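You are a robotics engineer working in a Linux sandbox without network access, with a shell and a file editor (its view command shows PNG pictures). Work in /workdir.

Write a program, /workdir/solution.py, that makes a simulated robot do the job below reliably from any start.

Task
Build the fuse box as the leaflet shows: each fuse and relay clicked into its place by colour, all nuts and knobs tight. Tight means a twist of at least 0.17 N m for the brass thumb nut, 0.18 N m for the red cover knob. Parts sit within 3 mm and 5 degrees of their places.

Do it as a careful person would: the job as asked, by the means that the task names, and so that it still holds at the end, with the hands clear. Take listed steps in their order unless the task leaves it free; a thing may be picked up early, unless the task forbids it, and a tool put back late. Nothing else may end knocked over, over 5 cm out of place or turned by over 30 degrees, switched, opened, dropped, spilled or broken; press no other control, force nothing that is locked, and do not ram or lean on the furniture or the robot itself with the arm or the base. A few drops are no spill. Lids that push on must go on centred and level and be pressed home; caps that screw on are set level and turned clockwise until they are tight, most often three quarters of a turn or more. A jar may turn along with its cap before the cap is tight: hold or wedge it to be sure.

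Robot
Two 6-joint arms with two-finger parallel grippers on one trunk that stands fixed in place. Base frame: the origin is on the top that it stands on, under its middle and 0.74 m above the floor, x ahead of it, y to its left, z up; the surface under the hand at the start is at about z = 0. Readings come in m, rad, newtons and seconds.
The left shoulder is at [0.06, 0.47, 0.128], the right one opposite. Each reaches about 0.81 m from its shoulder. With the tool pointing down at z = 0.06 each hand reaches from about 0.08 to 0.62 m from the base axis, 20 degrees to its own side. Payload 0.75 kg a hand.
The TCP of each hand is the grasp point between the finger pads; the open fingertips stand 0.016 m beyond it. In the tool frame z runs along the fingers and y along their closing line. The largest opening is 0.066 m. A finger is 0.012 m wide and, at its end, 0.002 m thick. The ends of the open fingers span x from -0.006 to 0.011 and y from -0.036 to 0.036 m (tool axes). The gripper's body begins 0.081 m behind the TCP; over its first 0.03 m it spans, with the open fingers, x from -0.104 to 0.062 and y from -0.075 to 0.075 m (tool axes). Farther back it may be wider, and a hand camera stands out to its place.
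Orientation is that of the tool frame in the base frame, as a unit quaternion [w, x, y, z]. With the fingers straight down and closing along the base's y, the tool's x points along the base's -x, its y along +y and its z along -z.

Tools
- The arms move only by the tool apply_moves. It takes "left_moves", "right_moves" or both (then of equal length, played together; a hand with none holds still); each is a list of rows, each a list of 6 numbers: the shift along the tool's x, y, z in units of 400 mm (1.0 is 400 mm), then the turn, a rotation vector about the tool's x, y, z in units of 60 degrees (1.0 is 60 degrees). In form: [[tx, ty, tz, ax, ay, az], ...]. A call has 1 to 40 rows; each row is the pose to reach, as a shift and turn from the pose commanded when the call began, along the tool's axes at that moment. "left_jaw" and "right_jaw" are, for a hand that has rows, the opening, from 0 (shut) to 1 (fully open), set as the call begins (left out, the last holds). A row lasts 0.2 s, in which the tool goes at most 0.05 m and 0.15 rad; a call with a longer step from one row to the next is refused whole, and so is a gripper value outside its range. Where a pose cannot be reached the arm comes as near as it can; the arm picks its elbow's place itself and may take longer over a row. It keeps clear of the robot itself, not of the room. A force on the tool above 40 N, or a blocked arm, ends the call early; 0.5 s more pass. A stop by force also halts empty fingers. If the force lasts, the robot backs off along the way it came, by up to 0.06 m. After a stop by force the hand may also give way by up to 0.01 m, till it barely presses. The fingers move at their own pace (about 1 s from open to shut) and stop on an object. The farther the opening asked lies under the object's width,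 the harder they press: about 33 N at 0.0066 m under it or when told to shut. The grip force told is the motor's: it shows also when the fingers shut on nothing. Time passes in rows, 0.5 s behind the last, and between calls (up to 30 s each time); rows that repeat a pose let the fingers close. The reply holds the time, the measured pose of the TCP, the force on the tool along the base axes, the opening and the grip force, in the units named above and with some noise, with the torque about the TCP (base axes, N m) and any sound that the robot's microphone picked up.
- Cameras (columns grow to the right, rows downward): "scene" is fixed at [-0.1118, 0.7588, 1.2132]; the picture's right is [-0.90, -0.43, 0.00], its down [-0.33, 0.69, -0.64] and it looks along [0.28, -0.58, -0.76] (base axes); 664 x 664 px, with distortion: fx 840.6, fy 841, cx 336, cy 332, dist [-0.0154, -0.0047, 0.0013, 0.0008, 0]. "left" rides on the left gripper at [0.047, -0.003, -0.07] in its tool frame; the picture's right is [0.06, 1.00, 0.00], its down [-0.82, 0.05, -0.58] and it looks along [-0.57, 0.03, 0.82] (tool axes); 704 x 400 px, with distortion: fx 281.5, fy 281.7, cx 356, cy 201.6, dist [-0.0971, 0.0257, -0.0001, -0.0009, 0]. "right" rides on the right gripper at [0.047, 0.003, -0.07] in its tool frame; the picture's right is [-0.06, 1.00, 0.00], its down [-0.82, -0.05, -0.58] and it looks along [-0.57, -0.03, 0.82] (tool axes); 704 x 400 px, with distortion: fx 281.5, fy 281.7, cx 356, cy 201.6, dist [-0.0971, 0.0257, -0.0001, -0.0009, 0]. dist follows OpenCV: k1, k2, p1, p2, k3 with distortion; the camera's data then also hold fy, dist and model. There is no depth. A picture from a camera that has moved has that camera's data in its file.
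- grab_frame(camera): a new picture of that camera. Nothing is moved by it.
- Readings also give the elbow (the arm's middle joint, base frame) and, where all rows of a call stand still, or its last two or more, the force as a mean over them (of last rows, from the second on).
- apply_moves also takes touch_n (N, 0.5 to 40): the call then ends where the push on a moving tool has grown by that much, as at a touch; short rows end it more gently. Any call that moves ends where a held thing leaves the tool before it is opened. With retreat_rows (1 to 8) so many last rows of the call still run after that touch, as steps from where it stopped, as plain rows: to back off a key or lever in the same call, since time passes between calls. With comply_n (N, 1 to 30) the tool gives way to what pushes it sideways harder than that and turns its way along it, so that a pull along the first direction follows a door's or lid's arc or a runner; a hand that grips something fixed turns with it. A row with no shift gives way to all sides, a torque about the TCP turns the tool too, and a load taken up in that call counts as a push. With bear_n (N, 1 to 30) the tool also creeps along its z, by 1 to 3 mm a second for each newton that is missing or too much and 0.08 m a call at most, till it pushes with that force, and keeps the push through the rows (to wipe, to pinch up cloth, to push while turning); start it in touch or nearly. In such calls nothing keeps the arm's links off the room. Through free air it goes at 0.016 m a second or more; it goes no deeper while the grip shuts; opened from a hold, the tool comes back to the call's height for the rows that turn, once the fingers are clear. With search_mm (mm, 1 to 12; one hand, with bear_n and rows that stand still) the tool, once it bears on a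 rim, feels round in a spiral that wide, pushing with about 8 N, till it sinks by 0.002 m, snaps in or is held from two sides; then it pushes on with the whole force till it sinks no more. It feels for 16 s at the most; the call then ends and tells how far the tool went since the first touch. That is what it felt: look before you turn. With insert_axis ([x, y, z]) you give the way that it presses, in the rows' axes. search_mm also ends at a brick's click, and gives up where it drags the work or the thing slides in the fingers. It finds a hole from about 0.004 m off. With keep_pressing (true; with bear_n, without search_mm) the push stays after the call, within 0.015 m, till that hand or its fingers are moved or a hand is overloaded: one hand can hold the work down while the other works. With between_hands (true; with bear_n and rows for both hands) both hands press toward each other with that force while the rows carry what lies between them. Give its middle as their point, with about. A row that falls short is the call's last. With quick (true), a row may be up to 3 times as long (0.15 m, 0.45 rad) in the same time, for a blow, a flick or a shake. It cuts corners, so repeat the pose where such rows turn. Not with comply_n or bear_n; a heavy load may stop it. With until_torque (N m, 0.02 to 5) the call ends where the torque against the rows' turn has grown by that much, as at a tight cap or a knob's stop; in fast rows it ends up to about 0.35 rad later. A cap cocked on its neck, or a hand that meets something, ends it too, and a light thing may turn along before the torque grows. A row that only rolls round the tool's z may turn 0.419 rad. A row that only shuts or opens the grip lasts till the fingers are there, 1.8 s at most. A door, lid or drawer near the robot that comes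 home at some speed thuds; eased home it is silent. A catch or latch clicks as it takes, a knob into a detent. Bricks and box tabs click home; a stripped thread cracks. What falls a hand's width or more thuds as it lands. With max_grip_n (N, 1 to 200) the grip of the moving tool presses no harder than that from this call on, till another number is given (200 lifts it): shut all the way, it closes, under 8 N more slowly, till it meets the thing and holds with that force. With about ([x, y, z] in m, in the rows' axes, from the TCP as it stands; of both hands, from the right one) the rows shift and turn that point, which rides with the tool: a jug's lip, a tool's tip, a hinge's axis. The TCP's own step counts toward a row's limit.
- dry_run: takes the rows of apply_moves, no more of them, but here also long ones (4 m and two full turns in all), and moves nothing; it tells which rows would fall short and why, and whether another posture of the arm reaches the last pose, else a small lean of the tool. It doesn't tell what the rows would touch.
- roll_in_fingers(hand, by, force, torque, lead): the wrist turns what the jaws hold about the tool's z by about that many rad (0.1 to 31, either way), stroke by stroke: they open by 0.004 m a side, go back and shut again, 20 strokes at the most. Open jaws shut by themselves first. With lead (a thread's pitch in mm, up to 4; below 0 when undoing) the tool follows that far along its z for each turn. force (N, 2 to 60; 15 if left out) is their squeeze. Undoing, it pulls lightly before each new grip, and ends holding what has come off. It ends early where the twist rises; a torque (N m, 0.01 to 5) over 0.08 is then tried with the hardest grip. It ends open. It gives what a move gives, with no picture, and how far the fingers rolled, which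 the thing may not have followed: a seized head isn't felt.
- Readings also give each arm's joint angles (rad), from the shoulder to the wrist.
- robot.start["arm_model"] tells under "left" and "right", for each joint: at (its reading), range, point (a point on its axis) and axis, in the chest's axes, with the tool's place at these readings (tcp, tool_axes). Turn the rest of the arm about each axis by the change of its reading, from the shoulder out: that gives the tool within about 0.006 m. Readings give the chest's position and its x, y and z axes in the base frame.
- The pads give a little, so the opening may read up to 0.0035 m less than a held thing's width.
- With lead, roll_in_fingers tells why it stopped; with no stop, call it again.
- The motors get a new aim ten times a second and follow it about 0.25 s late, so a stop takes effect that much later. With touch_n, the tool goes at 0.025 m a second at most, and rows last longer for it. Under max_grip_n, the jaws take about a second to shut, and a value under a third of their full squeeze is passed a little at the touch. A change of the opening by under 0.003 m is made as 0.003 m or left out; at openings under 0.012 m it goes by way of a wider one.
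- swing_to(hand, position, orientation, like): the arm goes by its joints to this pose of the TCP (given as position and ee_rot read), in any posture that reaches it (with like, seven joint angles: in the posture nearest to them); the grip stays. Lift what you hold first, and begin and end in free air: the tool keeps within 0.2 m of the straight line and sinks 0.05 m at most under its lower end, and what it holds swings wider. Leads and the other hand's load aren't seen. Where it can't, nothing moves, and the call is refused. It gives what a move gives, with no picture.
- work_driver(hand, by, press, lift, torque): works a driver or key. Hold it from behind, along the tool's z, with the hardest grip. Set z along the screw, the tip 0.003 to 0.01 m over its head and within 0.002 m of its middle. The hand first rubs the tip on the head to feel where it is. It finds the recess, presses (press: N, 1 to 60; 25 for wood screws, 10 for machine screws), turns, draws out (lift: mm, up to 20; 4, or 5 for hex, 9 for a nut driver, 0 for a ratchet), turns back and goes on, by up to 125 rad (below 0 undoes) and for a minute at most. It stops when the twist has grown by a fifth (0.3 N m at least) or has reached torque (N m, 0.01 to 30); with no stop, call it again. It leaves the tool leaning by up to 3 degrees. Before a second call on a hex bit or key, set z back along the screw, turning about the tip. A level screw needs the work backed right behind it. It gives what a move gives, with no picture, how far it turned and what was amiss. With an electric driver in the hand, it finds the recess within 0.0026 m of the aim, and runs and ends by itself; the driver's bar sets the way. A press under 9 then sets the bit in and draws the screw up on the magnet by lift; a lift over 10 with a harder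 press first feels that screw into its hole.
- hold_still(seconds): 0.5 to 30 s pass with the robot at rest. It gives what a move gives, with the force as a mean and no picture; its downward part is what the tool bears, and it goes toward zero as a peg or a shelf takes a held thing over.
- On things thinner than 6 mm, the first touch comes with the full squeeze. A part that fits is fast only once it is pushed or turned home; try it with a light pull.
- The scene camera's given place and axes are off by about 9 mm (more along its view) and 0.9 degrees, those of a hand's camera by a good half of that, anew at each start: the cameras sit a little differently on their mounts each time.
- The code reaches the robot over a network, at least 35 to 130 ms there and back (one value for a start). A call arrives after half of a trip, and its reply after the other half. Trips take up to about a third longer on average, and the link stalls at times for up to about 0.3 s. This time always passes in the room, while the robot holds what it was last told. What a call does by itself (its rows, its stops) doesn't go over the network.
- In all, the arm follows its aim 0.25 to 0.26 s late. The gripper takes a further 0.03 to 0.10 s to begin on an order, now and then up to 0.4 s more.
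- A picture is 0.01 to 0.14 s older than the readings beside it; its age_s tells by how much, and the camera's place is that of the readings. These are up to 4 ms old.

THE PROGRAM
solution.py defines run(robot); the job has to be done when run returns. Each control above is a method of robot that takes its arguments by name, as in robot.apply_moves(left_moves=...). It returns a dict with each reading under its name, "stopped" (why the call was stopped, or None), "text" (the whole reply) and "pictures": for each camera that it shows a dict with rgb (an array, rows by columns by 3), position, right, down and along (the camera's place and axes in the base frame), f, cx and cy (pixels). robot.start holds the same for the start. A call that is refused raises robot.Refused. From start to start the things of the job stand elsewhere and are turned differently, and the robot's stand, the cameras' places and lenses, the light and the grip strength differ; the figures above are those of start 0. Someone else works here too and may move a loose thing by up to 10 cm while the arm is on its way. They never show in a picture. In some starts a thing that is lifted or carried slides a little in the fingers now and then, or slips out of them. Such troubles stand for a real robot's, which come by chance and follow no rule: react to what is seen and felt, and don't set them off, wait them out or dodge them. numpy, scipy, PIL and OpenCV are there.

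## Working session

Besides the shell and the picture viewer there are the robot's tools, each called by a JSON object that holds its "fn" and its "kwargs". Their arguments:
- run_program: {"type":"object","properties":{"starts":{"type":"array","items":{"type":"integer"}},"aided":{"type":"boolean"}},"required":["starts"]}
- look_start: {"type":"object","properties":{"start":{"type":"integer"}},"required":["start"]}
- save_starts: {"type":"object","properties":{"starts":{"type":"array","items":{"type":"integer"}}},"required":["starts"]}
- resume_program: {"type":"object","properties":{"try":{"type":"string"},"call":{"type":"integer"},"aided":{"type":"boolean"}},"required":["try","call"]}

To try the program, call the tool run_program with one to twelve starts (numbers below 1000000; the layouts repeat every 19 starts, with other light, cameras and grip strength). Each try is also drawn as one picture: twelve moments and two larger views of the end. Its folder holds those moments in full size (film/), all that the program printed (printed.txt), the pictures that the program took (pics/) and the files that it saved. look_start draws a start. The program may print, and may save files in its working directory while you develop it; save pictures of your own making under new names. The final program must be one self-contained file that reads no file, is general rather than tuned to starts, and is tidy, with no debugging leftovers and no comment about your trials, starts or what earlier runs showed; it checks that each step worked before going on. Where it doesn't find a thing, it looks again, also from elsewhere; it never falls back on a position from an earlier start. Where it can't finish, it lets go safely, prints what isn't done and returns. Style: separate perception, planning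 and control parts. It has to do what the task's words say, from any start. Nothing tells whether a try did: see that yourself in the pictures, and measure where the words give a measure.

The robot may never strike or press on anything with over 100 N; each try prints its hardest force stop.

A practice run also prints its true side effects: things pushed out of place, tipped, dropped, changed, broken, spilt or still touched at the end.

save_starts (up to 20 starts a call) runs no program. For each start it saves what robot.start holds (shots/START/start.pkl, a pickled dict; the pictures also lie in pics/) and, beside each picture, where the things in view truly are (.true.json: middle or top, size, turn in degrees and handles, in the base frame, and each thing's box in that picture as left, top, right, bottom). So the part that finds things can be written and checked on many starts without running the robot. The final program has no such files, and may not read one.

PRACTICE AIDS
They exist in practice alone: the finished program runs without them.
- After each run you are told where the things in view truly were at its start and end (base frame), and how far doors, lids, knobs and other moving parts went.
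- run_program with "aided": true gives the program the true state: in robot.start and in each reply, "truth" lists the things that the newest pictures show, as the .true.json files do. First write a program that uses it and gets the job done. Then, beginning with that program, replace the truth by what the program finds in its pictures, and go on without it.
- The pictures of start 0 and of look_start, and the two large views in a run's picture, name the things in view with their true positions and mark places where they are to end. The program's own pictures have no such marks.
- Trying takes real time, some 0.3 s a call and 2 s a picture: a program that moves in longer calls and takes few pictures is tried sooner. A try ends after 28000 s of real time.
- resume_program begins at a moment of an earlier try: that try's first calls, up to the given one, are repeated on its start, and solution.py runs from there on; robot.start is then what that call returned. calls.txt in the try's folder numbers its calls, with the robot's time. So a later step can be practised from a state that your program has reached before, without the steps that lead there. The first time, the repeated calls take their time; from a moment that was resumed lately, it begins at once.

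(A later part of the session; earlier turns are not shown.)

```bash
cd /workdir; cat src/a_geometry.py src/d_models.py
```

```text
"""Builds the fuse box: main fuse, washers, nuts, relays, blade fuses, cover and knobs.

The file has these parts: geometry, the kit's dimensions, perception, the arm's model,
control, planning and the job. Poses are 4 x 4 matrices; lengths are in metres.
"""
from contextlib import suppress
from copy import copy
from dataclasses import dataclass, field, replace
from functools import partial
from itertools import combinations, product
from typing import Callable

import cv2
import numpy as np
from scipy.ndimage import gaussian_filter1d, maximum_filter1d
from scipy.optimize import least_squares, linear_sum_assignment
from scipy.spatial.transform import Rotation

# ======================================================================================
# Geometry
# ======================================================================================

MM = 0.001
DEG = np.pi / 180
X, Y, Z = np.eye(3)


def frame(position=(0, 0, 0), axes=None):
    pose = np.eye(4)
    pose[:3, 3] = position
    if axes is not None:
        pose[:3, :3] = axes
    return pose


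def twist(vector):
    """The pose with this shift and rotation vector."""
    return frame(vector[:3], cv2.Rodrigues(np.array(vector[3:], float))[0])


def untwist(pose):
    return np.r_[pose[:3, 3], Rotation.from_matrix(pose[:3, :3]).as_rotvec()]


def shift(x=0.0, y=0.0, z=0.0):
    return frame((x, y, z))


def turn(axis, angle):
    return twist(np.r_[0, 0, 0, axis * angle])


def level(x, y, z=0.0, yaw=0.0):
    return shift(x, y, z) @ turn(Z, yaw)


def inverse(pose):
    return frame(-pose[:3, :3].T @ pose[:3, 3], pose[:3, :3].T)


def carry(pose, points):
    return np.asarray(points) @ pose[:3, :3].T + pose[:3, 3]


def origin(pose):
    return pose[:3, 3]


def yaw_of(pose):
    return np.arctan2(pose[1, 0] - pose[0, 1], pose[0, 0] + pose[1, 1])


def tilt_of(pose):
    return np.arccos(min(1.0, abs(pose[2, 2])))


def is_upright(pose, within):
    return pose[2, 2] > np.cos(within)


def levelled(pose, z=None):
    return level(pose[0, 3], pose[1, 3], pose[2, 3] if z is None else z, yaw_of(pose))


def gap(start, goal):
    """Shift and rotation vector from one pose to another, along the base's axes."""
    rotation = Rotation.from_matrix(goal[:3, :3] @ start[:3, :3].T)
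    return np.r_[origin(goal) - origin(start), rotation.as_rotvec()]


def between(start, goal, share):
    step = twist(gap(start, goal) * share)
    return frame(origin(start) + origin(step), step[:3, :3] @ start[:3, :3])


def apart(first, second):
    """Distance of two poses as seen from above."""
    return float(np.hypot(*(origin(first) - origin(second))[:2]))


def unit(vectors):
    return vectors / (np.linalg.norm(vectors, axis=-1, keepdims=True) + 1e-12)


def wrapped(angle, period=2 * np.pi):
    return (angle + period / 2) % period - period / 2


def hand_pose(position, heading=0.0, lean=0.0):
    """Fingers down, camera facing along the heading; leaning makes it face further down."""
    return level(*position, heading) @ turn(Y, np.pi + lean)


def heading_of(hand):
    return np.arctan2(-hand[0, 1], hand[1, 1])


def lean_of(hand):
    return np.arctan2(hand[2, 0], -hand[2, 2])


def alike(pose, yaw):
    """Of a thing's two poses half a turn apart, the one that is nearer to this yaw."""
    return pose @ turn(Z, np.pi * (abs(wrapped(yaw_of(pose) - yaw)) > np.pi / 2))


def spokes(count):
    angles = np.arange(count) * 2 * np.pi / count
    return np.column_stack([np.cos(angles), np.sin(angles), np.zeros(count)])


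@dataclass
class Solid:
    """A box or a cylinder that stands on its frame."""
    pose: np.ndarray
    size: np.ndarray
    round: bool = False

    def moved(self, pose):
        return Solid(pose @ self.pose, self.size, self.round)

    def from_middle(self, points):
        return carry(inverse(self.pose), points) - self.size * Z / 2

    def distance(self, points):
        local = abs(self.from_middle(points))
        if self.round:
            local[:, 0], local[:, 1] = np.hypot(local[:, 0], local[:, 1]), 0
        beyond = local - self.size / 2
        return np.linalg.norm(np.maximum(beyond, 0), axis=1) + np.minimum(beyond.max(1), 0)

    def hides(self, points, eye):
        start = self.from_middle(points)
        way = self.from_middle(eye) - start + 1e-9
        enter, leave = np.sort([(side * self.size / 2 - start) / way for side in (-1, 1)], 0)
        return np.maximum(enter.max(1), 0.01) < np.minimum(leave.min(1), 1)

    def points(self):
        if self.round:
            local = np.vstack([spokes(12) * self.size / 2 + Z * z for z in (0, self.size[2])])
        else:
            steps = [np.linspace(-side / 2, side / 2, int(side / 0.015) + 2) for side in self.size]
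            local = np.array(list(product(*steps))) + self.size * Z / 2
        return carry(self.pose, local)


def clearance(points, solids):
    return min(float(solid.distance(points).min()) for solid in solids)


# ======================================================================================
# Perception: the things of the job
# ======================================================================================

WHITE_LINE = line_of(brightness, 2.5, 12)
RED_LINE = line_of(redness, 4, 10)


def finger_edges(opening):
    edges = []
    for side, (ends, shares, outward) in product((-1, 1), (
            (FINGER_BACK, np.linspace(0.3, 0.95, 14), X),
            (FINGER_END, np.linspace(0.25, 0.75, 5), -Y),
            (FINGER_FRONT, np.linspace(0.05, 0.9, 20), -Y))):
        start, end = (ends + Y * opening / 2) * [1, side, 1]
        rows = np.ones((len(shares), 1))
        edges.append(Edge(start + shares[:, None] * (end - start), rows * unit(end - start),
                          rows * outward * [1, side, 1], dark_inside, 0.4))
    return [joined(edges)]


def hide_fingers(view):
    knuckle = 0.75 * FINGER_BACK[0] + 0.25 * FINGER_BACK[1]
    outline = np.array([knuckle, FINGER_BACK[1], *FINGER_END, FINGER_FRONT[1],
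                        FINGER_FRONT[1] + [-0.01, 0, -0.025], FINGER_FRONT[1] + [0, 0.1, -0.025],
                        knuckle + 0.08 * Y])
    view.clear[:] = 1
    for side in (-1, 1):
        view.hide(view.hand, (outline + Y * view.opening / 2) * [1, side, 1])


def find_mount(views, told):
    """The camera's pose on the tool, from where the fingers show; None if they do not."""
    spread = spread_of(5, 5, 0.3, 0.3)

    def fits_from(mount):
        fits = []
        for view in views:
            view.pose, view.clear[:] = np.eye(4), 1
            edges = [edge.moved(inverse(mount)) for edge in finger_edges(view.opening)]
            fits.append(fit_model([view], lambda eye: edges, np.eye(4), spread))
        return [fit for fit in fits if abs(untwist(fit.pose)[3:]).max() < 1.3 * DEG]

    best = max(fits_from(told), key=lambda fit: fit.matched, default=Fit(np.eye(4)))
    rough = told @ frame(-origin(best.pose))
    spread[:3] = 1.2 * MM
    good = [fit for fit in fits_from(rough) if fit.share > 0.75]
    if len(good) < 3:
        return None
    prior = np.diag(spread ** -2)
    weights = [np.linalg.inv(fit.covariance) for fit in good]
    change = np.linalg.solve(sum(weights) - (len(good) - 1) * prior,
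                             sum(w @ untwist(fit.pose) for w, fit in zip(weights, good)))
    return rough @ inverse(twist(change))


def slab_edges(size, eye, spacing, noise):
    """The rim of a slab's top, and the foot of each wall that faces the eye."""
    rim = polygon(rectangle(0, 0, size[2], *size[:2]), spacing, any_step, noise)
    facing = ((eye - rim.points) * np.cross(rim.along, Z)).sum(1) > 0
    walls = joined([rim.only(facing), rim.only(facing).moved(shift(z=-size[2]))])
    walls.noise = 1.7 * noise
    return [rim.only(~facing), walls]


def socket_marks(grown=0.0):
    return [rectangle(*place, BOX_TOP, *(size + grown))
            for places, size in ((FUSE_SOCKETS, FUSE_MARK), (RELAY_SOCKETS, RELAY_MARK))
            for place in places]


BOX_MARKS = joined([polygon(mark, 5 * MM, WHITE_LINE, 0.5) for mark in socket_marks()])
BOX_RIM = polygon(rectangle(0, 0, BOX_TOP, *BOX_SIZE[:2]), 10 * MM, any_step, 1.5)


def box_model(eye):
    return [BOX_MARKS, BOX_RIM]


def propose_box(view, middle, span, yaws, scales):
    lines = cv2.morphologyEx(brightness(view.rgb), cv2.MORPH_TOPHAT, np.ones((7, 7)))
    patches = [(mark, weight) for weight in (1, -1) for mark in socket_marks(weight * 1.5 * MM)]
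    poses = propose(view, np.minimum(lines, 60), patches, np.r_[middle[:2], BOX_TOP], span, yaws, scales)
    return [pose @ shift(z=-BOX_TOP) for pose in poses]


def outline_strength(kind):
    if kind.hue is None or kind is RELAYS["blue"]:
        return any_step
    return colour_inside(tinted(*kind.hue))


def block_edges(kind, eye):
    body = bevelled_box(kind.size - kind.base * Z, kind.base, kind.bevel)
    outline = polygon(hull_from(eye, body), 2.2 * MM, outline_strength(kind))
    if unit(eye)[2] < 0.75:
        corners = [(0, -0.5, 0), (0, -0.5, -1), (0, 0.5, -1), (0, 0.5, 0)]
        blades = joined([polygon(np.multiply(corners, (0, width, BLADES)) + (x, y, 0), 2.5 * MM, any_step)
                         for x, y, width in kind.blades if x * eye[0] >= 0])
        return [outline, blades.only(blades.points[:, 2] < 0).unhidden([Solid(shift(), kind.size)], eye)]
    top = rectangle(0, 0, kind.height, *(kind.size[:2] - 2 * kind.bevel))
    return [outline.only(outline.points[:, 2] < kind.height - 2.2 * MM), polygon(top, 2.5 * MM, any_step, 1.3)]


def strap_edges(kind, eye):
    body, strap = solids_of(kind, shift())
    outline = polygon(hull_from(eye, bevelled_box(kind.size, 0, kind.bevel)), 2.5 * MM, outline_strength(kind), 1.5)
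    rim = polygon(hull_from(eye, bevelled_box(STRAP_SIZE, STRAP_FOOT, 0)), 1.5 * MM, any_step, 1.3)
    thinned = (abs(rim.along[:, 1]) > 0.5) | (np.arange(len(rim.points)) % 3 == 0)
    holes = [circle(np.r_[y, 0, STRAP_FOOT + 1.3 * MM], kind.bore / 2, any_step, count=10) for _, y in STUDS]
    metal = joined([rim.only(thinned), *holes])
    return [outline.unhidden([strap], eye), metal.only(abs(metal.points[:, 0]) > 16 * MM).unhidden([body], eye)]


def nut_edges(kind, eye):
    radius, strength = kind.size[0] / 2 - 0.15 * MM, outline_strength(kind)
    face, back, mouth = (kind.height, HUB, kind.height) if eye[2] > HUB else (HUB, kind.height, 0)
    near = spokes(28) @ eye > radius
    edges = [circle(face * Z, radius, strength).only(~near),
             circle(back * Z, radius, strength, 1.5).only(near),
             circle(face * Z, radius, any_step, 1.5).only(spokes(28) @ eye > 2.5 * radius),
             circle(mouth * Z, kind.bore / 2, any_step, 0.7, 16)]
    if unit(eye)[2] < 0.6:
        hub = [flanks(eye, (0, 0), HUB_RADIUS, 0, HUB, any_step, 1), circle(0 * Z, HUB_RADIUS, any_step, count=20)]
        body = Solid(shift(z=HUB), kind.size - HUB * Z)
        edges[3:] = [flanks(eye, (0, 0), radius, HUB, kind.height, strength, 1.5),
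                     joined(hub).unhidden([body], eye), *edges[3:] * int(abs(unit(eye)[2]) > 0.3)]
    return edges


def washer_edges(kind, eye):
    face = kind.height * Z * (eye[2] > 0)
    return [circle(face, kind.size[0] / 2, any_step, count=32), circle(face, kind.bore / 2, any_step, count=16)]


def cover_edges(kind, eye):
    gasket = rectangle(0, 0, GASKET_SIZE[2], *GASKET_SIZE[:2])
    handle = hull_from(eye, bevelled_box(HANDLE_SIZE, LID_SIZE[2]))
    return [polygon(gasket, 6 * MM, RED_LINE), polygon(handle, 3 * MM, any_step)]


def model_of(kind):
    return partial({"block": block_edges, "strap": strap_edges, "nut": nut_edges,
                    "washer": washer_edges, "cover": cover_edges}[kind.shape], kind)


def fit_held(view, kind, hold):
    """A part between the fingers: about where it was, or else slid and tipped."""
    spread = np.r_[mm(0.8, 0.4, 0.8), np.array([0.5, 1.5, 0.5]) * DEG]
    if not kind.span:
        view = copy(view)
        view.clear = np.ones_like(view.clear)

    def best_of(*ranges):
        guesses = [view.hand @ frame(FINGERTIP + mm(x, 0, -rise)) @ turn(Y, tip * DEG)
                   @ frame(-FINGERTIP) @ hold for x, rise, tip in product(*ranges)]
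        return best_fit([view], model_of(kind), guesses, spread)

    flat = kind is WASHER
    near = best_of((0, -2, 2), [0] if flat else (-1.3, 1.3), [0])
    near = refine([view], model_of(kind), near.pose, view.hand @ hold, spread * [2.5, 1, 0.5 if flat else 2, 1, 1, 1])
    if near.share > 0.68:
        return near
    slid = best_of(range(-6, 7, 3), range(-6, 13, 3), range(-18, 19, 6))
    note('   slid?', P6(inverse(view.hand @ hold) @ slid.pose), round(slid.matched), round(slid.share, 2), round(near.share, 2))  #DEV
    return slid if slid.share > near.share + 0.17 else near


def pin_edges(eye):
    """The studs and posts: their sides and the rims of their bevelled tips."""
    edges = [flanks(eye, post, PILLAR_SIZE[0] / 2, 40 * MM, PILLAR_SIZE[2], any_step, 0.7) for post in POSTS]
    for places, size in ((STUDS, STUD_SIZE), (POSTS, POST_SIZE)):
        for place in places:
            edges += [flanks(eye, place, size[0] / 2, size[2] - 13 * MM, size[2], any_step, 0.7),
                      circle(np.r_[place, size[2]], size[0] / 2 - 0.75 * MM, any_step, count=10)]
    return joined(edges)


def assembly_model(mounted, held):
    """The box with the parts on it, less what they and a held one hide; all as (kind, pose)."""
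    screens = [solids_of(kind, pose)[kind is COVER:] for kind, pose in mounted + held]
    is_open = all(kind is not COVER for kind, _ in mounted)

    def model(eye):
        own = [BOX_MARKS, pin_edges(eye), BOX_RIM][:2 + is_open]
        edges = [edge.unhidden(sum(screens, []), eye) for edge in own]
        for index, (kind, pose) in enumerate(mounted):
            if not kind.round:
                others = sum(screens[:index] + screens[index + 1:], [Solid(shift(), BOX_SIZE)])
                edges += [replace(edge, noise=2.5).moved(pose).unhidden(others, eye)
                          for edge in model_of(kind)(carry(inverse(pose), eye))[:1 if kind.span else 2]]
        return edges
    return model


def rack_model(eye):
    slots = [(slot, FUSES["red"]) for slot in FUSE_SLOTS] + [(slot, RELAYS["blue"]) for slot in RELAY_SLOTS]
    blocks = [polygon(hull_from(eye, slot + bevelled_box(kind.size)), 6 * MM, any_step)
              for slot, kind in slots]
    return [*slab_edges(RACK_SIZE, eye, 5 * MM, 1), joined(blocks)]


def tray_model(eye):
    pins = [circle(np.r_[peg[:2], PEG_SIZE[2]], 2.4 * MM, any_step, 2, 12) for peg in PEGS]
    return [*slab_edges(TRAY_SIZE, eye, 5 * MM, 1), joined(pins)]


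def propose_plate(view, size, middle, span, yaws, scales):
    patches = [(rectangle(0, 0, 0, *(size[:2] + margin)), weight)
               for margin, weight in ((14 * MM, -1), (0, 2), (-14 * MM, -1))]
    paleness = -np.minimum(abs(chroma(view.rgb)), 0.3).astype(np.float32)
    poses = propose(view, paleness, patches, np.r_[middle[:2], size[2]], span, yaws, scales, 2.5 * MM)
    return [pose @ shift(z=-size[2]) for pose in poses]


def propose_cover(view, middle, span, yaws, scales):
    lines = cv2.morphologyEx(redness(view.rgb), cv2.MORPH_TOPHAT, np.ones((9, 9)))
    patches = [(rectangle(0, 0, 0, *(GASKET_SIZE[:2] + 4 * MM * weight)), weight) for weight in (1, -1)]
    return propose(view, np.minimum(lines, 25), patches, middle, span, yaws, scales, 2.5 * MM)


def sort_by_colour(views, poses, kinds):
    """Which of the kinds of block stands at each of the poses."""
    top = np.array(list(product((-0.25, 0.25), (-0.4, -0.25, 0.25, 0.4), [1]))) * kinds[0].size
    colours = np.array([np.median(np.vstack([view.colours(pose, top) for view in views]), 0)
                        for pose in poses])
    lightness = brightness(colours) / brightness(colours).max()

    def mismatch(kind):
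        if kind.hue is None:
            return abs(chroma(colours)) + abs(lightness - (1 if kind is RELAYS["white"] else 0.8))
        return abs(chroma(colours) - 0.5 * np.exp(1j * kind.hue[0] * DEG))

    costs = np.nan_to_num([mismatch(kind) for kind in kinds]).T ** 2
    return [kinds[index] for index in linear_sum_assignment(costs)[1]]


def likeness_of(view, kind):
    """How much each pixel looks like a kind of part, from 0 to 1."""
    if kind is WASHER:
        likeness = ramp(np.linalg.norm(view.rgb - cv2.medianBlur(np.uint8(view.rgb), 61), axis=-1), 10, 90)
    elif kind.hue is None:
        likeness = greyness(view.rgb) * ramp(brightness(view.rgb), 0, 255)
    else:
        likeness = tinted(*kind.hue, weak=0.1, strong=0.85)(view.rgb)
        likeness = cv2.morphologyEx(likeness, cv2.MORPH_CLOSE, np.ones((5, 5)))
    return cv2.morphologyEx(likeness, cv2.MORPH_OPEN, np.ones((int(kind.size.min() / MM / 2) | 1,) * 2))


def rays_to_patches(view, likeness):
    """Rays through the middles of part-sized patches that stand out."""
    middles = []
    for least in np.arange(0.2, 0.95, 0.07):
        mask = cv2.morphologyEx(np.uint8(likeness * view.clear > least), cv2.MORPH_OPEN, np.ones((3, 3)))
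        _, _, stats, centroids = cv2.connectedComponentsWithStats(mask)
        for area, middle in zip(stats[:, cv2.CC_STAT_AREA], centroids):
            if 60 < area < 4500 and all(np.hypot(*(middle - other)) > 5 for other in middles):
                middles.append(middle)
    return [view.ray(middle) for middle in middles]


def crossings(views, rays):
    """Points where the rays of two views nearly meet; the closest meetings first."""
    found, points = [], []
    for first, second in combinations(range(len(views)), 2):
        eyes = np.array([origin(views[first].pose), origin(views[second].pose)])
        for pair in map(np.array, product(rays[first], rays[second])):
            lengths = np.linalg.lstsq(pair.T * [1, -1], eyes[1] - eyes[0], rcond=None)[0]
            ends = eyes + pair * lengths[:, None]
            found.append((np.linalg.norm(ends[0] - ends[1]), ends.mean(0)))
    for miss, point in sorted(found, key=lambda item: item[0]):
        if miss < 6 * MM and all(np.linalg.norm(point - other) > 3 * MM for other in points):
            points.append(point)
    return points


def stances_of(kind):
    """Rotations that cover all the ways that a part may lie."""
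    rolls = [0] if kind.round else range(0, 180, 30)
    angles = [(yaw, tip, roll) for tip in range(0, 181, 30) for roll in rolls[:6 if tip % 180 else 1]
              for yaw in range(0, 360 if tip % 180 else 1 if kind.round else 180, 20)]
    return Rotation.from_euler("ZYZ", angles, degrees=True).as_matrix()


def propose_parts(views, kind, is_possible, count=4):
    """For each of a few places, the poses in which a part best fills its colour in all views."""
    images = [likeness_of(view, kind) for view in views]
    stances, rated = stances_of(kind), []
    skin = (Solid(shift(), kind.size, kind.round).points() - kind.middle) @ stances.transpose(0, 2, 1)
    for middle in filter(is_possible, crossings(views, list(map(rays_to_patches, views, images)))):
        scores = 0.03 * abs(stances[:, 2]).max(1) ** 8
        for (view, image), (scale, weight) in product(zip(views, images), ((0.8, 1), (1.5, -0.6))):
            pixels = view.project(frame(middle), scale * skin)
            scores += weight * np.where(view.shows(pixels), sample(image, pixels), 0.3).mean(1) / len(views)
        rated.append((scores.max(), middle, np.argsort(-scores)[:10]))
    places, proposals = [], []
    for _, middle, best in sorted(rated, key=lambda item: -item[0]):
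        if all(np.linalg.norm(middle - place) > 10 * MM for place in places):
            places.append(middle)
            proposals.append([frame(middle, axes) @ frame(-kind.middle) for axes in stances[best]])
    return proposals[:count]


def fits_any_way_up(views, kind, guesses):
    """The best fit near the guesses, and fits that are turned over from there."""
    rough = best_fit(views, model_of(kind), guesses, spread_of(2, 2, 7, 7)).pose
    turns = [turn(Y, quarter * np.pi / 2) for quarter in range(4)] + [turn(X, side * np.pi / 2) for side in (-1, 1)]
    middle = frame(kind.middle + (HUB if kind.shape == "nut" else kind.base) / 2 * Z)
    return [fit_model(views, model_of(kind), rough @ middle @ turned @ inverse(middle), spread_of(1.5, 1.5, 5, 5))
            for turned in turns]


def propose_washers(view, middle, span):
    shade = np.log(brightness(view.rgb) + 20)
    steepness = np.hypot(cv2.Sobel(shade, -1, 1, 0), cv2.Sobel(shade, -1, 0, 1))
    patches = [(spokes(24) * (diameter / 2 + weight * 0.7 * MM), weight)
               for diameter in (WASHER.size[0], WASHER.bore) for weight in (1, -1)]
    poses = propose(view, np.minimum(steepness, 0.25), patches, middle + WASHER.height * Z, span,
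                    [0.0], cell=0.7 * MM, count=8)
    return [pose @ shift(z=-WASHER.height) for pose in poses]


def washers_at_pegs(tray):
    """Poses of a washer that lies on a peg's shoulder or leans against it."""
    leaning = shift(*mm(12, 0, -3.7)) @ turn(Y, 34 * DEG)
    return [tray @ frame(peg) @ stance for peg in PEGS
            for stance in [shift()] + [turn(Z, angle * DEG) @ leaning for angle in range(0, 360, 20)]]
```

```bash
cd /workdir; cat src/h_survey.py src/g_zhands.py
```

```text
# ======================================================================================
# The job: looking round
# ======================================================================================

FULL_TURN = np.arange(0, 360, 3) * DEG
HALF_TURN = FULL_TURN[:60]
LANDMARKS = {"box": box_model, "rack": rack_model, "tray": tray_model, "cover": model_of(COVER)}


def find_landmark(view, name, scales=(1.0,)):
    """The best fit of a large thing anywhere below the camera."""
    middle, span = carry(view.hand, -0.04 * X) * [1, 1, 0], 0.24
    if name == "box":
        guesses = propose_box(view, middle, span, FULL_TURN, scales)
    elif name == "cover":
        guesses = propose_cover(view, middle, span, HALF_TURN, scales)
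    else:
        size = RACK_SIZE if name == "rack" else TRAY_SIZE
        guesses = [guess @ turn(Z, angle) for angle in (0, np.pi)
                   for guess in propose_plate(view, size, middle, span, HALF_TURN, scales)]
    return best_fit([view], LANDMARKS[name], guesses, spread_of(3, 6, 2.5, 2))


def find_fallen_cover(views, middle):
    """The best fit of the cover, which may lie askew on other things."""
    guesses = [guess @ turn(Y, tip * DEG) for view in views for tip in (-12, 0, 12)
               for guess in propose_cover(view, middle, 0.2, HALF_TURN, (1, 1.07, 1.14, 1.21))]
    rough = best_fit(views, LANDMARKS["cover"], guesses, spread_of(6, 8, 8, 3))
    return fit_model(views, LANDMARKS["cover"], rough.pose, spread_of(3, 4, 4, 2))


def is_sure(fit):
    return fit.share > 0.7 and fit.matched > 85


class Lookout:
    """Finds the things of the job with the hands' cameras and keeps the arms calibrated."""

    def __init__(self, bench, hands):
        self.bench, self.hands, self.sightings, self.places = bench, hands, [], {}

    def find_camera(self, arm):
        views, home = [], self.hands.home(arm)
        for index in range(9):
            aside = shift(-0.015 * index, -0.04 * index * home[1, 3], -0.04)
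            self.hands.travel(arm, aside @ home, WIDEST / (1 + index % 2))
            views.append(arm.look())
            mount = find_mount(views, arm.mount) if len(views) > 2 else None
            if mount is not None:
                note(arm.side, 'mount', untwist(inverse(arm.mount) @ mount) * 1000, origin(mount) * 1000)  #DEV
                arm.mount = mount
                return
        raise Setback(f"the {arm.side} camera does not show its fingers")

    def view_of(self, arm, point, heading, distance, lean=0.0):
        hand, solids = viewpoint(arm, point, heading, distance, lean), self.bench.solids(self.hands.part)
        while clearance(carry(hand, gripper_points(WIDEST)), solids) < 6 * MM:
            hand = shift(z=10 * MM) @ hand
        self.hands.travel(arm, hand)
        return arm.look()

    def record(self, arm, view, name, fit):
        pose = alike(fit.pose, yaw_of(self.bench.box)) if name in ("cover", "tray") else fit.pose
        doubt = spread_of(0.5, 3, 0.6, 0.3) if name == "tray" else spread_of(0.2, 0.2, 0.06, 0.06)
        self.sightings.append(Sighting(arm.chain, view.joints, name, inverse(view.hand) @ pose,
                                       fit.covariance + np.diag(doubt ** 2)))
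        self.places = calibrate(self.sightings)
        self.bench.fixtures.update({name: self.places[name] for name in FIXTURES if name in self.places})
        note('sight', arm.side, name, P6(fit.pose), round(fit.matched), round(fit.share, 2), 'chi', calibrate.last.std().round(2))  #DEV

    def seek(self, arm, name, distances):
        """Looks over the arm's half of the table until the thing is seen."""
        side = np.sign(arm.chain.shoulder[1])
        for x, y in product((0.27, 0.37, 0.17), distances):
            view = self.view_of(arm, np.array([x, side * y, 0]), -side * np.pi / 2, 0.29, 0.35)
            fit = find_landmark(view, name, (0.92, 0.96, 1, 1.04, 1.08))
            if is_sure(fit):
                return self.record(arm, view, name, fit)
            note('not seen', name, P6(fit.pose), round(fit.matched), round(fit.share, 2))  #DEV
        raise Setback(f"the {name} was not found")

    def circle_round(self, arm, name, stances):
        """Views a large thing from several sides, which also calibrates the arm."""
        views, side = [], np.sign(arm.chain.shoulder[1])
        for heading, lean, distance in stances:
            view = self.view_of(arm, origin(self.places[name]), -side * heading * DEG, distance, lean * DEG)
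            fit = fit_model([view], LANDMARKS[name], self.places[name], spread_of(4, 4, 1.5, 1.5))
            if not is_sure(fit):
                fit = find_landmark(view, name, (0.92, 0.96, 1, 1.04, 1.08))
            if is_sure(fit):
                self.record(arm, view, name, fit)
            else: note('missed', name, P6(fit.pose), round(fit.matched), round(fit.share, 2))  #DEV
            views.append(view)
        for view in views:
            arm.orient(view)
        return views

    def survey_right(self):
        arm = self.hands.right
        self.find_camera(arm)
        self.seek(arm, "box", (0.13, 0.25, 0.02))
        self.circle_round(arm, "box", ((170, 10, 0.24), (90, 0, 0.22), (20, 25, 0.24), (-40, 0, 0.24)))
        self.seek(arm, "rack", (0.42, 0.3, 0.55))
        views = self.circle_round(arm, "rack", ((0, 20, 0.26), (-60, 10, 0.22), (90, 0, 0.2)))
        rack = self.bench.fixtures["rack"]
        for slots, family in ((FUSE_SLOTS, FUSES), (RELAY_SLOTS, RELAYS)):
            kinds = [step.kind for step in STEPS if step.kind in family.values()]
            poses = [rack @ frame(slot) for slot in slots]
            self.bench.parts += map(Part, sort_by_colour(views, poses, kinds), poses)
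        note([p.kind.name for p in self.bench.parts])  #DEV

    def survey_left(self):
        arm = self.hands.left
        self.find_camera(arm)
        self.circle_round(arm, "box", ((90, 10, 0.27), (130, 0, 0.23), (50, 0, 0.23)))
        self.seek(arm, "cover", (0.2, 0.32, 0.08))
        self.circle_round(arm, "cover", ((170, 15, 0.25), (-50, 0, 0.25)))
        self.bench.parts.append(Part(COVER, self.places["cover"]))
        self.seek(arm, "tray", (0.2, 0.32, 0.08))
        views = self.circle_round(arm, "tray", ((-60, 0, 0.23), (0, 20, 0.25), (150, 10, 0.22), (90, 20, 0.21)))
        for kind, count in ((MAIN_FUSE, 1), (KNOB, 2), (NUT, 2), (WASHER, 2)):
            for pose in self.discover(views, kind, origin(self.bench.fixtures["tray"]))[:count]:
                self.bench.parts.append(Part(kind, pose))
                note(kind.name, P6(pose))  #DEV

    def discover(self, views, kind, middle, astray=None, least=0.6):
        """Poses of the parts of a kind near a point, other than those that are known; best first."""
        known = [carry(self.bench.pose_of(part), part.kind.middle) for part in self.bench.parts
                 if part is not astray and part.kind is not COVER]
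        solids = self.bench.solids(astray)

        def is_possible(point):
            return (np.hypot(*(point - middle)[:2]) < 0.16 and -5 * MM < point[2] < 0.095
                    and all(np.linalg.norm(point - other) > 8 * MM for other in known)
                    and clearance(point[None], solids) > min(kind.size.min() / 2 - 5 * MM, 3 * MM))

        def merit(fit):
            return fit.score * fit.share * plausibility(kind, fit.pose, solids)

        fits = [self.steadied(views, kind, fit) for guesses in propose_parts(views, kind, is_possible)
                for fit in fits_any_way_up(views, kind, guesses)]
        if kind is WASHER:
            guesses = [guess for view, floor in product(views, (0, TRAY_SIZE[2], RACK_SIZE[2], BOX_TOP, LID_SIZE[2]))
                       for guess in propose_washers(view, np.r_[middle[:2], floor], 0.14)
                       if abs(self.bench.floor_at(origin(guess)) - floor) < MM]
            fits += [fit_model(views, model_of(kind), guess, spread_of(2, 0.6, 2, 6))
                     for guess in guesses + washers_at_pegs(self.bench.fixtures["tray"])]
        found = []
        for fit in sorted(fits, key=merit, reverse=True):
            if fit.share > least and merit(fit) > 20 and is_possible(carry(fit.pose, kind.middle)):
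                is_flipped = kind is WASHER and fit.pose[2, 2] < 0
                found.append(fit.pose @ shift(z=kind.height) @ turn(X, np.pi) if is_flipped else fit.pose)
                known.append(carry(fit.pose, kind.middle))
                note('   discovered', kind.name, carry(fit.pose, kind.middle) * 1000, fit.pose[2, :3], round(fit.matched), round(fit.share, 2), round(merit(fit)))  #DEV
        self.fits = [(merit(fit), fit) for fit in sorted(fits, key=merit, reverse=True)][:6]  #DEV
        return found

    def steadied(self, views, kind, fit):
        """A fit that nearly stands on a floor, made again standing on it."""
        floor = self.bench.floor_at(origin(fit.pose)) + BLADES * (kind.shape == "block")
        if fit.pose[2, 2] < np.cos(8 * DEG) or abs(fit.pose[2, 3] - floor) > 3 * MM:
            return fit
        return fit_model(views, model_of(kind), levelled(fit.pose, floor), spread_of(1, 0.6, 0.5, 2))

    def nearest_arm(self, point):
        return min(self.hands.arms, key=lambda arm: np.linalg.norm(point - arm.chain.shoulder))

    def look_over(self, arm, spot):
        """Looks at the table round a spot, in case the cover has been moved there."""
        heading = heading_of(arm.pose)
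        for cover in self.bench.loose(COVER):
            if apart(cover.pose, frame(spot)) > 0.35:
                return
            view = self.view_of(arm, carry(level(*spot[:2], 0, heading), 0.04 * X), heading, 0.25, 10 * DEG)
            fit = find_landmark(view, "cover")
            note('  look over', P6(fit.pose), round(fit.matched), round(fit.share, 2))  #DEV
            if fit.share > 0.7 and fit.matched > 55 and apart(fit.pose, cover.pose) > 10 * MM:
                cover.pose = self.places["cover"] = levelled(fit.pose, 0)

    def views_round(self, spot, swivels, distance, lean):
        arm = self.nearest_arm(spot)
        return [self.view_of(arm, spot, arm.chain.bearing(spot) + swivel * DEG, distance, lean)
                for swivel in swivels]

    def candidates(self, part, middle):
        """Poses of a missing part near a point, as they show from close by."""
        views = self.views_round(middle, (-50, 50), 0.22 + 0.5 * part.kind.span, 12 * DEG)
        if part.kind is COVER:
            fit = find_fallen_cover(views, middle)
            note('   cover?', P6(fit.pose), round(fit.matched), round(fit.share, 2))  #DEV
            yield from [fit.pose] * is_sure(fit)
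            return
        for pose in self.discover(views, part.kind, middle, part, least=0.5)[:2]:
            spot = carry(pose, part.kind.middle)
            yield from self.discover(self.views_round(spot, (110, 0, -110), 0.16, 0), part.kind, spot, part)

    def search(self, part):
        """Looks for a part round where it was last."""
        for offset in np.vstack([np.zeros(3), 0.1 * spokes(5), 0.21 * spokes(8)]):
            middle = np.clip(origin(part.pose) + offset, [0.1, -0.62, 0], [0.42, 0.6, 0])
            with suppress(Setback):
                for pose in self.candidates(part, middle):
                    part.pose, part.astray = pose, False
                    return
        raise Setback(f"the {part.kind.name} was not found")

    def locate(self, arm, part, grip):
        """Takes a close look at a loose part from near a grip, and updates its pose."""
        kind, heading = part.kind, heading_of(grip)
        stances, spread = [(heading, 0)], spread_of(2, 0.4 if kind.shape in ("block", "washer") else 1.2, 0.3, 2)
        if not is_upright(part.pose, 6 * DEG):
            stances, spread = [(heading + 60 * DEG, 0), (heading, 0.7 * lean_of(grip))], spread_of(2, 2, 3, 3)
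        views = [self.view_of(arm, carry(part.pose, kind.height * Z), way, 0.19 if kind is COVER else 0.135,
                              lean + 10 * DEG) for way, lean in stances]
        guesses = [frame(offset) @ part.pose for offset in (np.zeros(3), *4 * MM * spokes(5))]
        fit = best_fit(views, model_of(kind), guesses, spread)
        note('locate', kind.name, P6(fit.pose), gap(part.pose, fit.pose)[:3] * 1000, round(fit.matched), round(fit.share, 2))  #DEV
        if fit.share < (0.35 if kind.base else 0.5) or fit.matched < 20:
            part.astray = True
            raise Setback(f"the {kind.name} is not where it was")
        part.pose = fit.pose

    def see_hold(self, view):
        """Updates how the held part sits in the fingers."""
        if self.hands.part.kind is COVER:
            view.hide_glare()
        fit = fit_held(view, self.hands.part.kind, self.hands.hold)
        note('  hold', P6(inverse(view.hand @ self.hands.hold) @ fit.pose), round(fit.matched), round(fit.share, 2))  #DEV
        if fit.share < 0.35:
            self.hands.part.astray = True
            raise Setback("it does not show in the fingers")
        self.hands.hold = inverse(view.hand) @ fit.pose

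    def assembly(self, view):
        mounted = [(part.kind, part.seat) for part in self.bench.parts if part.seat is not None]
        held = [(self.hands.part.kind, inverse(self.bench.box) @ view.hand @ self.hands.hold)] if self.hands.part else []
        if any(kind is COVER for kind, _ in mounted + held):
            view.hide_glare()
        return assembly_model(mounted, held)

    def see_box(self, view):
        """Updates the box's pose from a close picture."""
        fit = fit_model([view], self.assembly(view), levelled(self.bench.box, 0), spread_of(1.8, 0.5, 0.2, 0.6))
        note('  box', P6(fit.pose), P6(inverse(self.bench.box) @ fit.pose)[[0, 1, 5]], round(fit.matched), round(fit.share, 2))  #DEV
        if fit.share > 0.5 and fit.matched > 20:
            self.bench.fixtures["box"] = fit.pose
            return True
        return False

    def find_box(self, arm):
        """Looks for the box from farther off."""
        for swivel in (0, 50, -50):
            middle = origin(self.bench.box)
            view = self.view_of(arm, middle, arm.chain.bearing(middle) + swivel * DEG, 0.29, 15 * DEG)
            guesses = [self.bench.box, *propose_box(view, middle, 0.15, FULL_TURN, [1.0])]
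            fit = best_fit([view], self.assembly(view), guesses, spread_of(4, 1, 0.4, 2))
            note('  find box', P6(fit.pose), round(fit.matched), round(fit.share, 2))  #DEV
            if fit.share > 0.45 and fit.score > 45:
                self.bench.fixtures["box"] = fit.pose
                return
        raise Setback("the box was not found")

    def see_on_box(self, arm, kind, seats):
        """Near which of these poses in the box's frame a part shows best; None if it does not."""
        best, view = Fit(None), arm.look()
        for swivel in (60, -120, None):
            if not self.see_box(view):
                self.find_box(arm)
            fits = [fit_model([view], model_of(kind), self.bench.box @ seat, spread_of(0.6, 1, 1, 1)) for seat in seats]
            fit = max(fits, key=lambda fit: fit.share + 0.12 * (fit is fits[0]))
            note('  seated?', kind.name, P6(inverse(self.bench.box @ seats[0]) @ fit.pose), round(fit.matched), [round(f.share, 2) for f in fits])  #DEV
            if fit.share > max(best.share, 0.5):
                best = replace(fit, pose=inverse(self.bench.box) @ fit.pose)
            if best.share > 0.68 or swivel is None:
                return best.pose
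            view = self.view_of(arm, origin(self.bench.box @ seats[0]), heading_of(arm.pose) + swivel * DEG,
                                0.16 + kind.span)


# ======================================================================================
# The job: handling
# ======================================================================================


def pinched(kind, in_tool):
    """The pose in the tool's frame that a part takes between the shut fingers."""
    pitch = np.arctan2(in_tool[0, 2], in_tool[2, 2])
    crosswise = not kind.round and abs(in_tool[1, 0]) > 0.7
    return frame(origin(in_tool) * [1, 0, 1]) @ turn(Y, pitch) @ turn(Z, crosswise * np.pi / 2)


class Hands:
    """The two arms, of which one at a time works in the middle, and the part that it holds."""

    def __init__(self, robot, bench):
        self.arms = self.left, self.right = Arm(robot, "left"), Arm(robot, "right")
        self.bench, self.working = bench, None
        self.part = self.hold = None  # the held part and its pose in the tool's frame

    def home(self, arm):
        return hand_pose(arm.chain.shoulder * [1, 0.94, 0] + [0.31, 0, 0.2], 0, 0.35)

    def begin(self):
        for arm in sorted(self.arms, key=lambda arm: abs(arm.reading[1, 3])):
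            arm.swing(arm.chain.solve(shift(z=0.03) @ self.home(arm)))

    def park(self):
        if self.working:
            self.travel(self.working, self.home(self.working))
            self.working = None

    def travel(self, arm, goal, opening=WIDEST):
        """Takes a hand to the goal above everything on the way; an empty one opens so far."""
        if self.working is not arm:
            self.park()
        self.working = arm
        if self.part:
            opening = None
            load = np.vstack([gripper_points(arm.opening), points_of(self.part.kind, self.hold)])
        else:
            load = gripper_points(max(opening, arm.opening))
        arm.move(*route(arm, goal, load, self.bench.solids(self.part)), opening=opening)

    @property
    def held_pose(self):
        return self.working.pose @ self.hold

    def hand_for(self, pose):
        """The hand's pose that puts the held part there."""
        return pose @ inverse(self.hold)

    def correct_depth(self, rise):
        """Takes the held part to be so much higher, on the camera's same line of sight."""
        sight = origin(self.hold) - origin(self.working.mount)
        self.hold = frame(sight * rise / (self.working.pose[2, :3] @ sight)) @ self.hold

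    def grasp(self, arm, part, grip, opening):
        kind = part.kind
        self.travel(arm, shift(z=kind.grip_depth + 12 * MM) @ grip, opening)
        arm.dip(grip, tip_for(kind), 2 * MM if kind is WASHER else 0, within=0.8 * MM)
        lying = part.pose
        if kind is WASHER and lying[2, 3] < self.bench.floor_at(origin(lying)) + 3 * MM:
            arm.sink(FINGERTIP, lying[2, 3] - 8 * MM)
            arm.move(shift(z=arm.pose[2, 3] - grip[2, 3] - MM) @ grip, push=3)
            lying = levelled(lying, carry(arm.pose, FINGERTIP)[2])
        arm.shut(LIGHT_SQUEEZE if kind is WASHER else FULL_SQUEEZE)
        note('  grasp', kind.name, 'tips', (carry(arm.pose, tip_for(kind)) - carry(grip, tip_for(kind))) * 1000, 'w', arm.opening, arm.reply[arm.side + '_grip_force'])  #DEV
        if not arm.holds(kind):
            arm.open_to(opening)
            part.astray = True
            raise Setback(f"the fingers missed the {kind.name}")
        self.part, self.hold = part, pinched(kind, inverse(arm.pose) @ lying)
        arm.move(shift(z=18 * MM) @ arm.pose, speed=0.04)

    def set_down(self, hand, aside=(0, 0, 0)):
        """Lays the held part on the table, coming from above and from aside."""
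        arm, part = self.working, self.part
        self.travel(arm, frame(aside + 15 * MM * Z) @ hand)
        arm.move(hand, speed=0.04)
        note('  laid', part.kind.name, P6(self.held_pose), 'lean', round(lean_of(hand) / DEG), arm.reply[arm.side + '_contact_force'])  #DEV
        self.let_go()
        part.pose = levelled(part.pose, 0)
        self.withdraw()

    def let_go(self, seat=None):
        part, self.part = self.part, None
        part.pose, part.seat = self.held_pose, seat
        self.working.open_to(self.working.opening + 9 * MM)

    def withdraw(self):
        """Lifts the hand straight up over everything."""
        arm = self.working
        rise = max(POST_SIZE[2] + 8 * MM - carry(arm.pose, FINGERTIP)[2], 0)
        arm.move(shift(z=rise + 5 * MM) @ arm.pose, speed=0.1)
        with suppress(arm.robot.Refused):
            arm.swing(arm.joints)

    def notice_loss(self):
        if self.part and not self.working.holds(self.part.kind):
            share = min(1.0, 0.04 / (apart(self.held_pose, self.part.pose) + MM))
            self.part.pose, self.part.astray = levelled(between(self.held_pose, self.part.pose, share), 0), True
            self.part = None
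```

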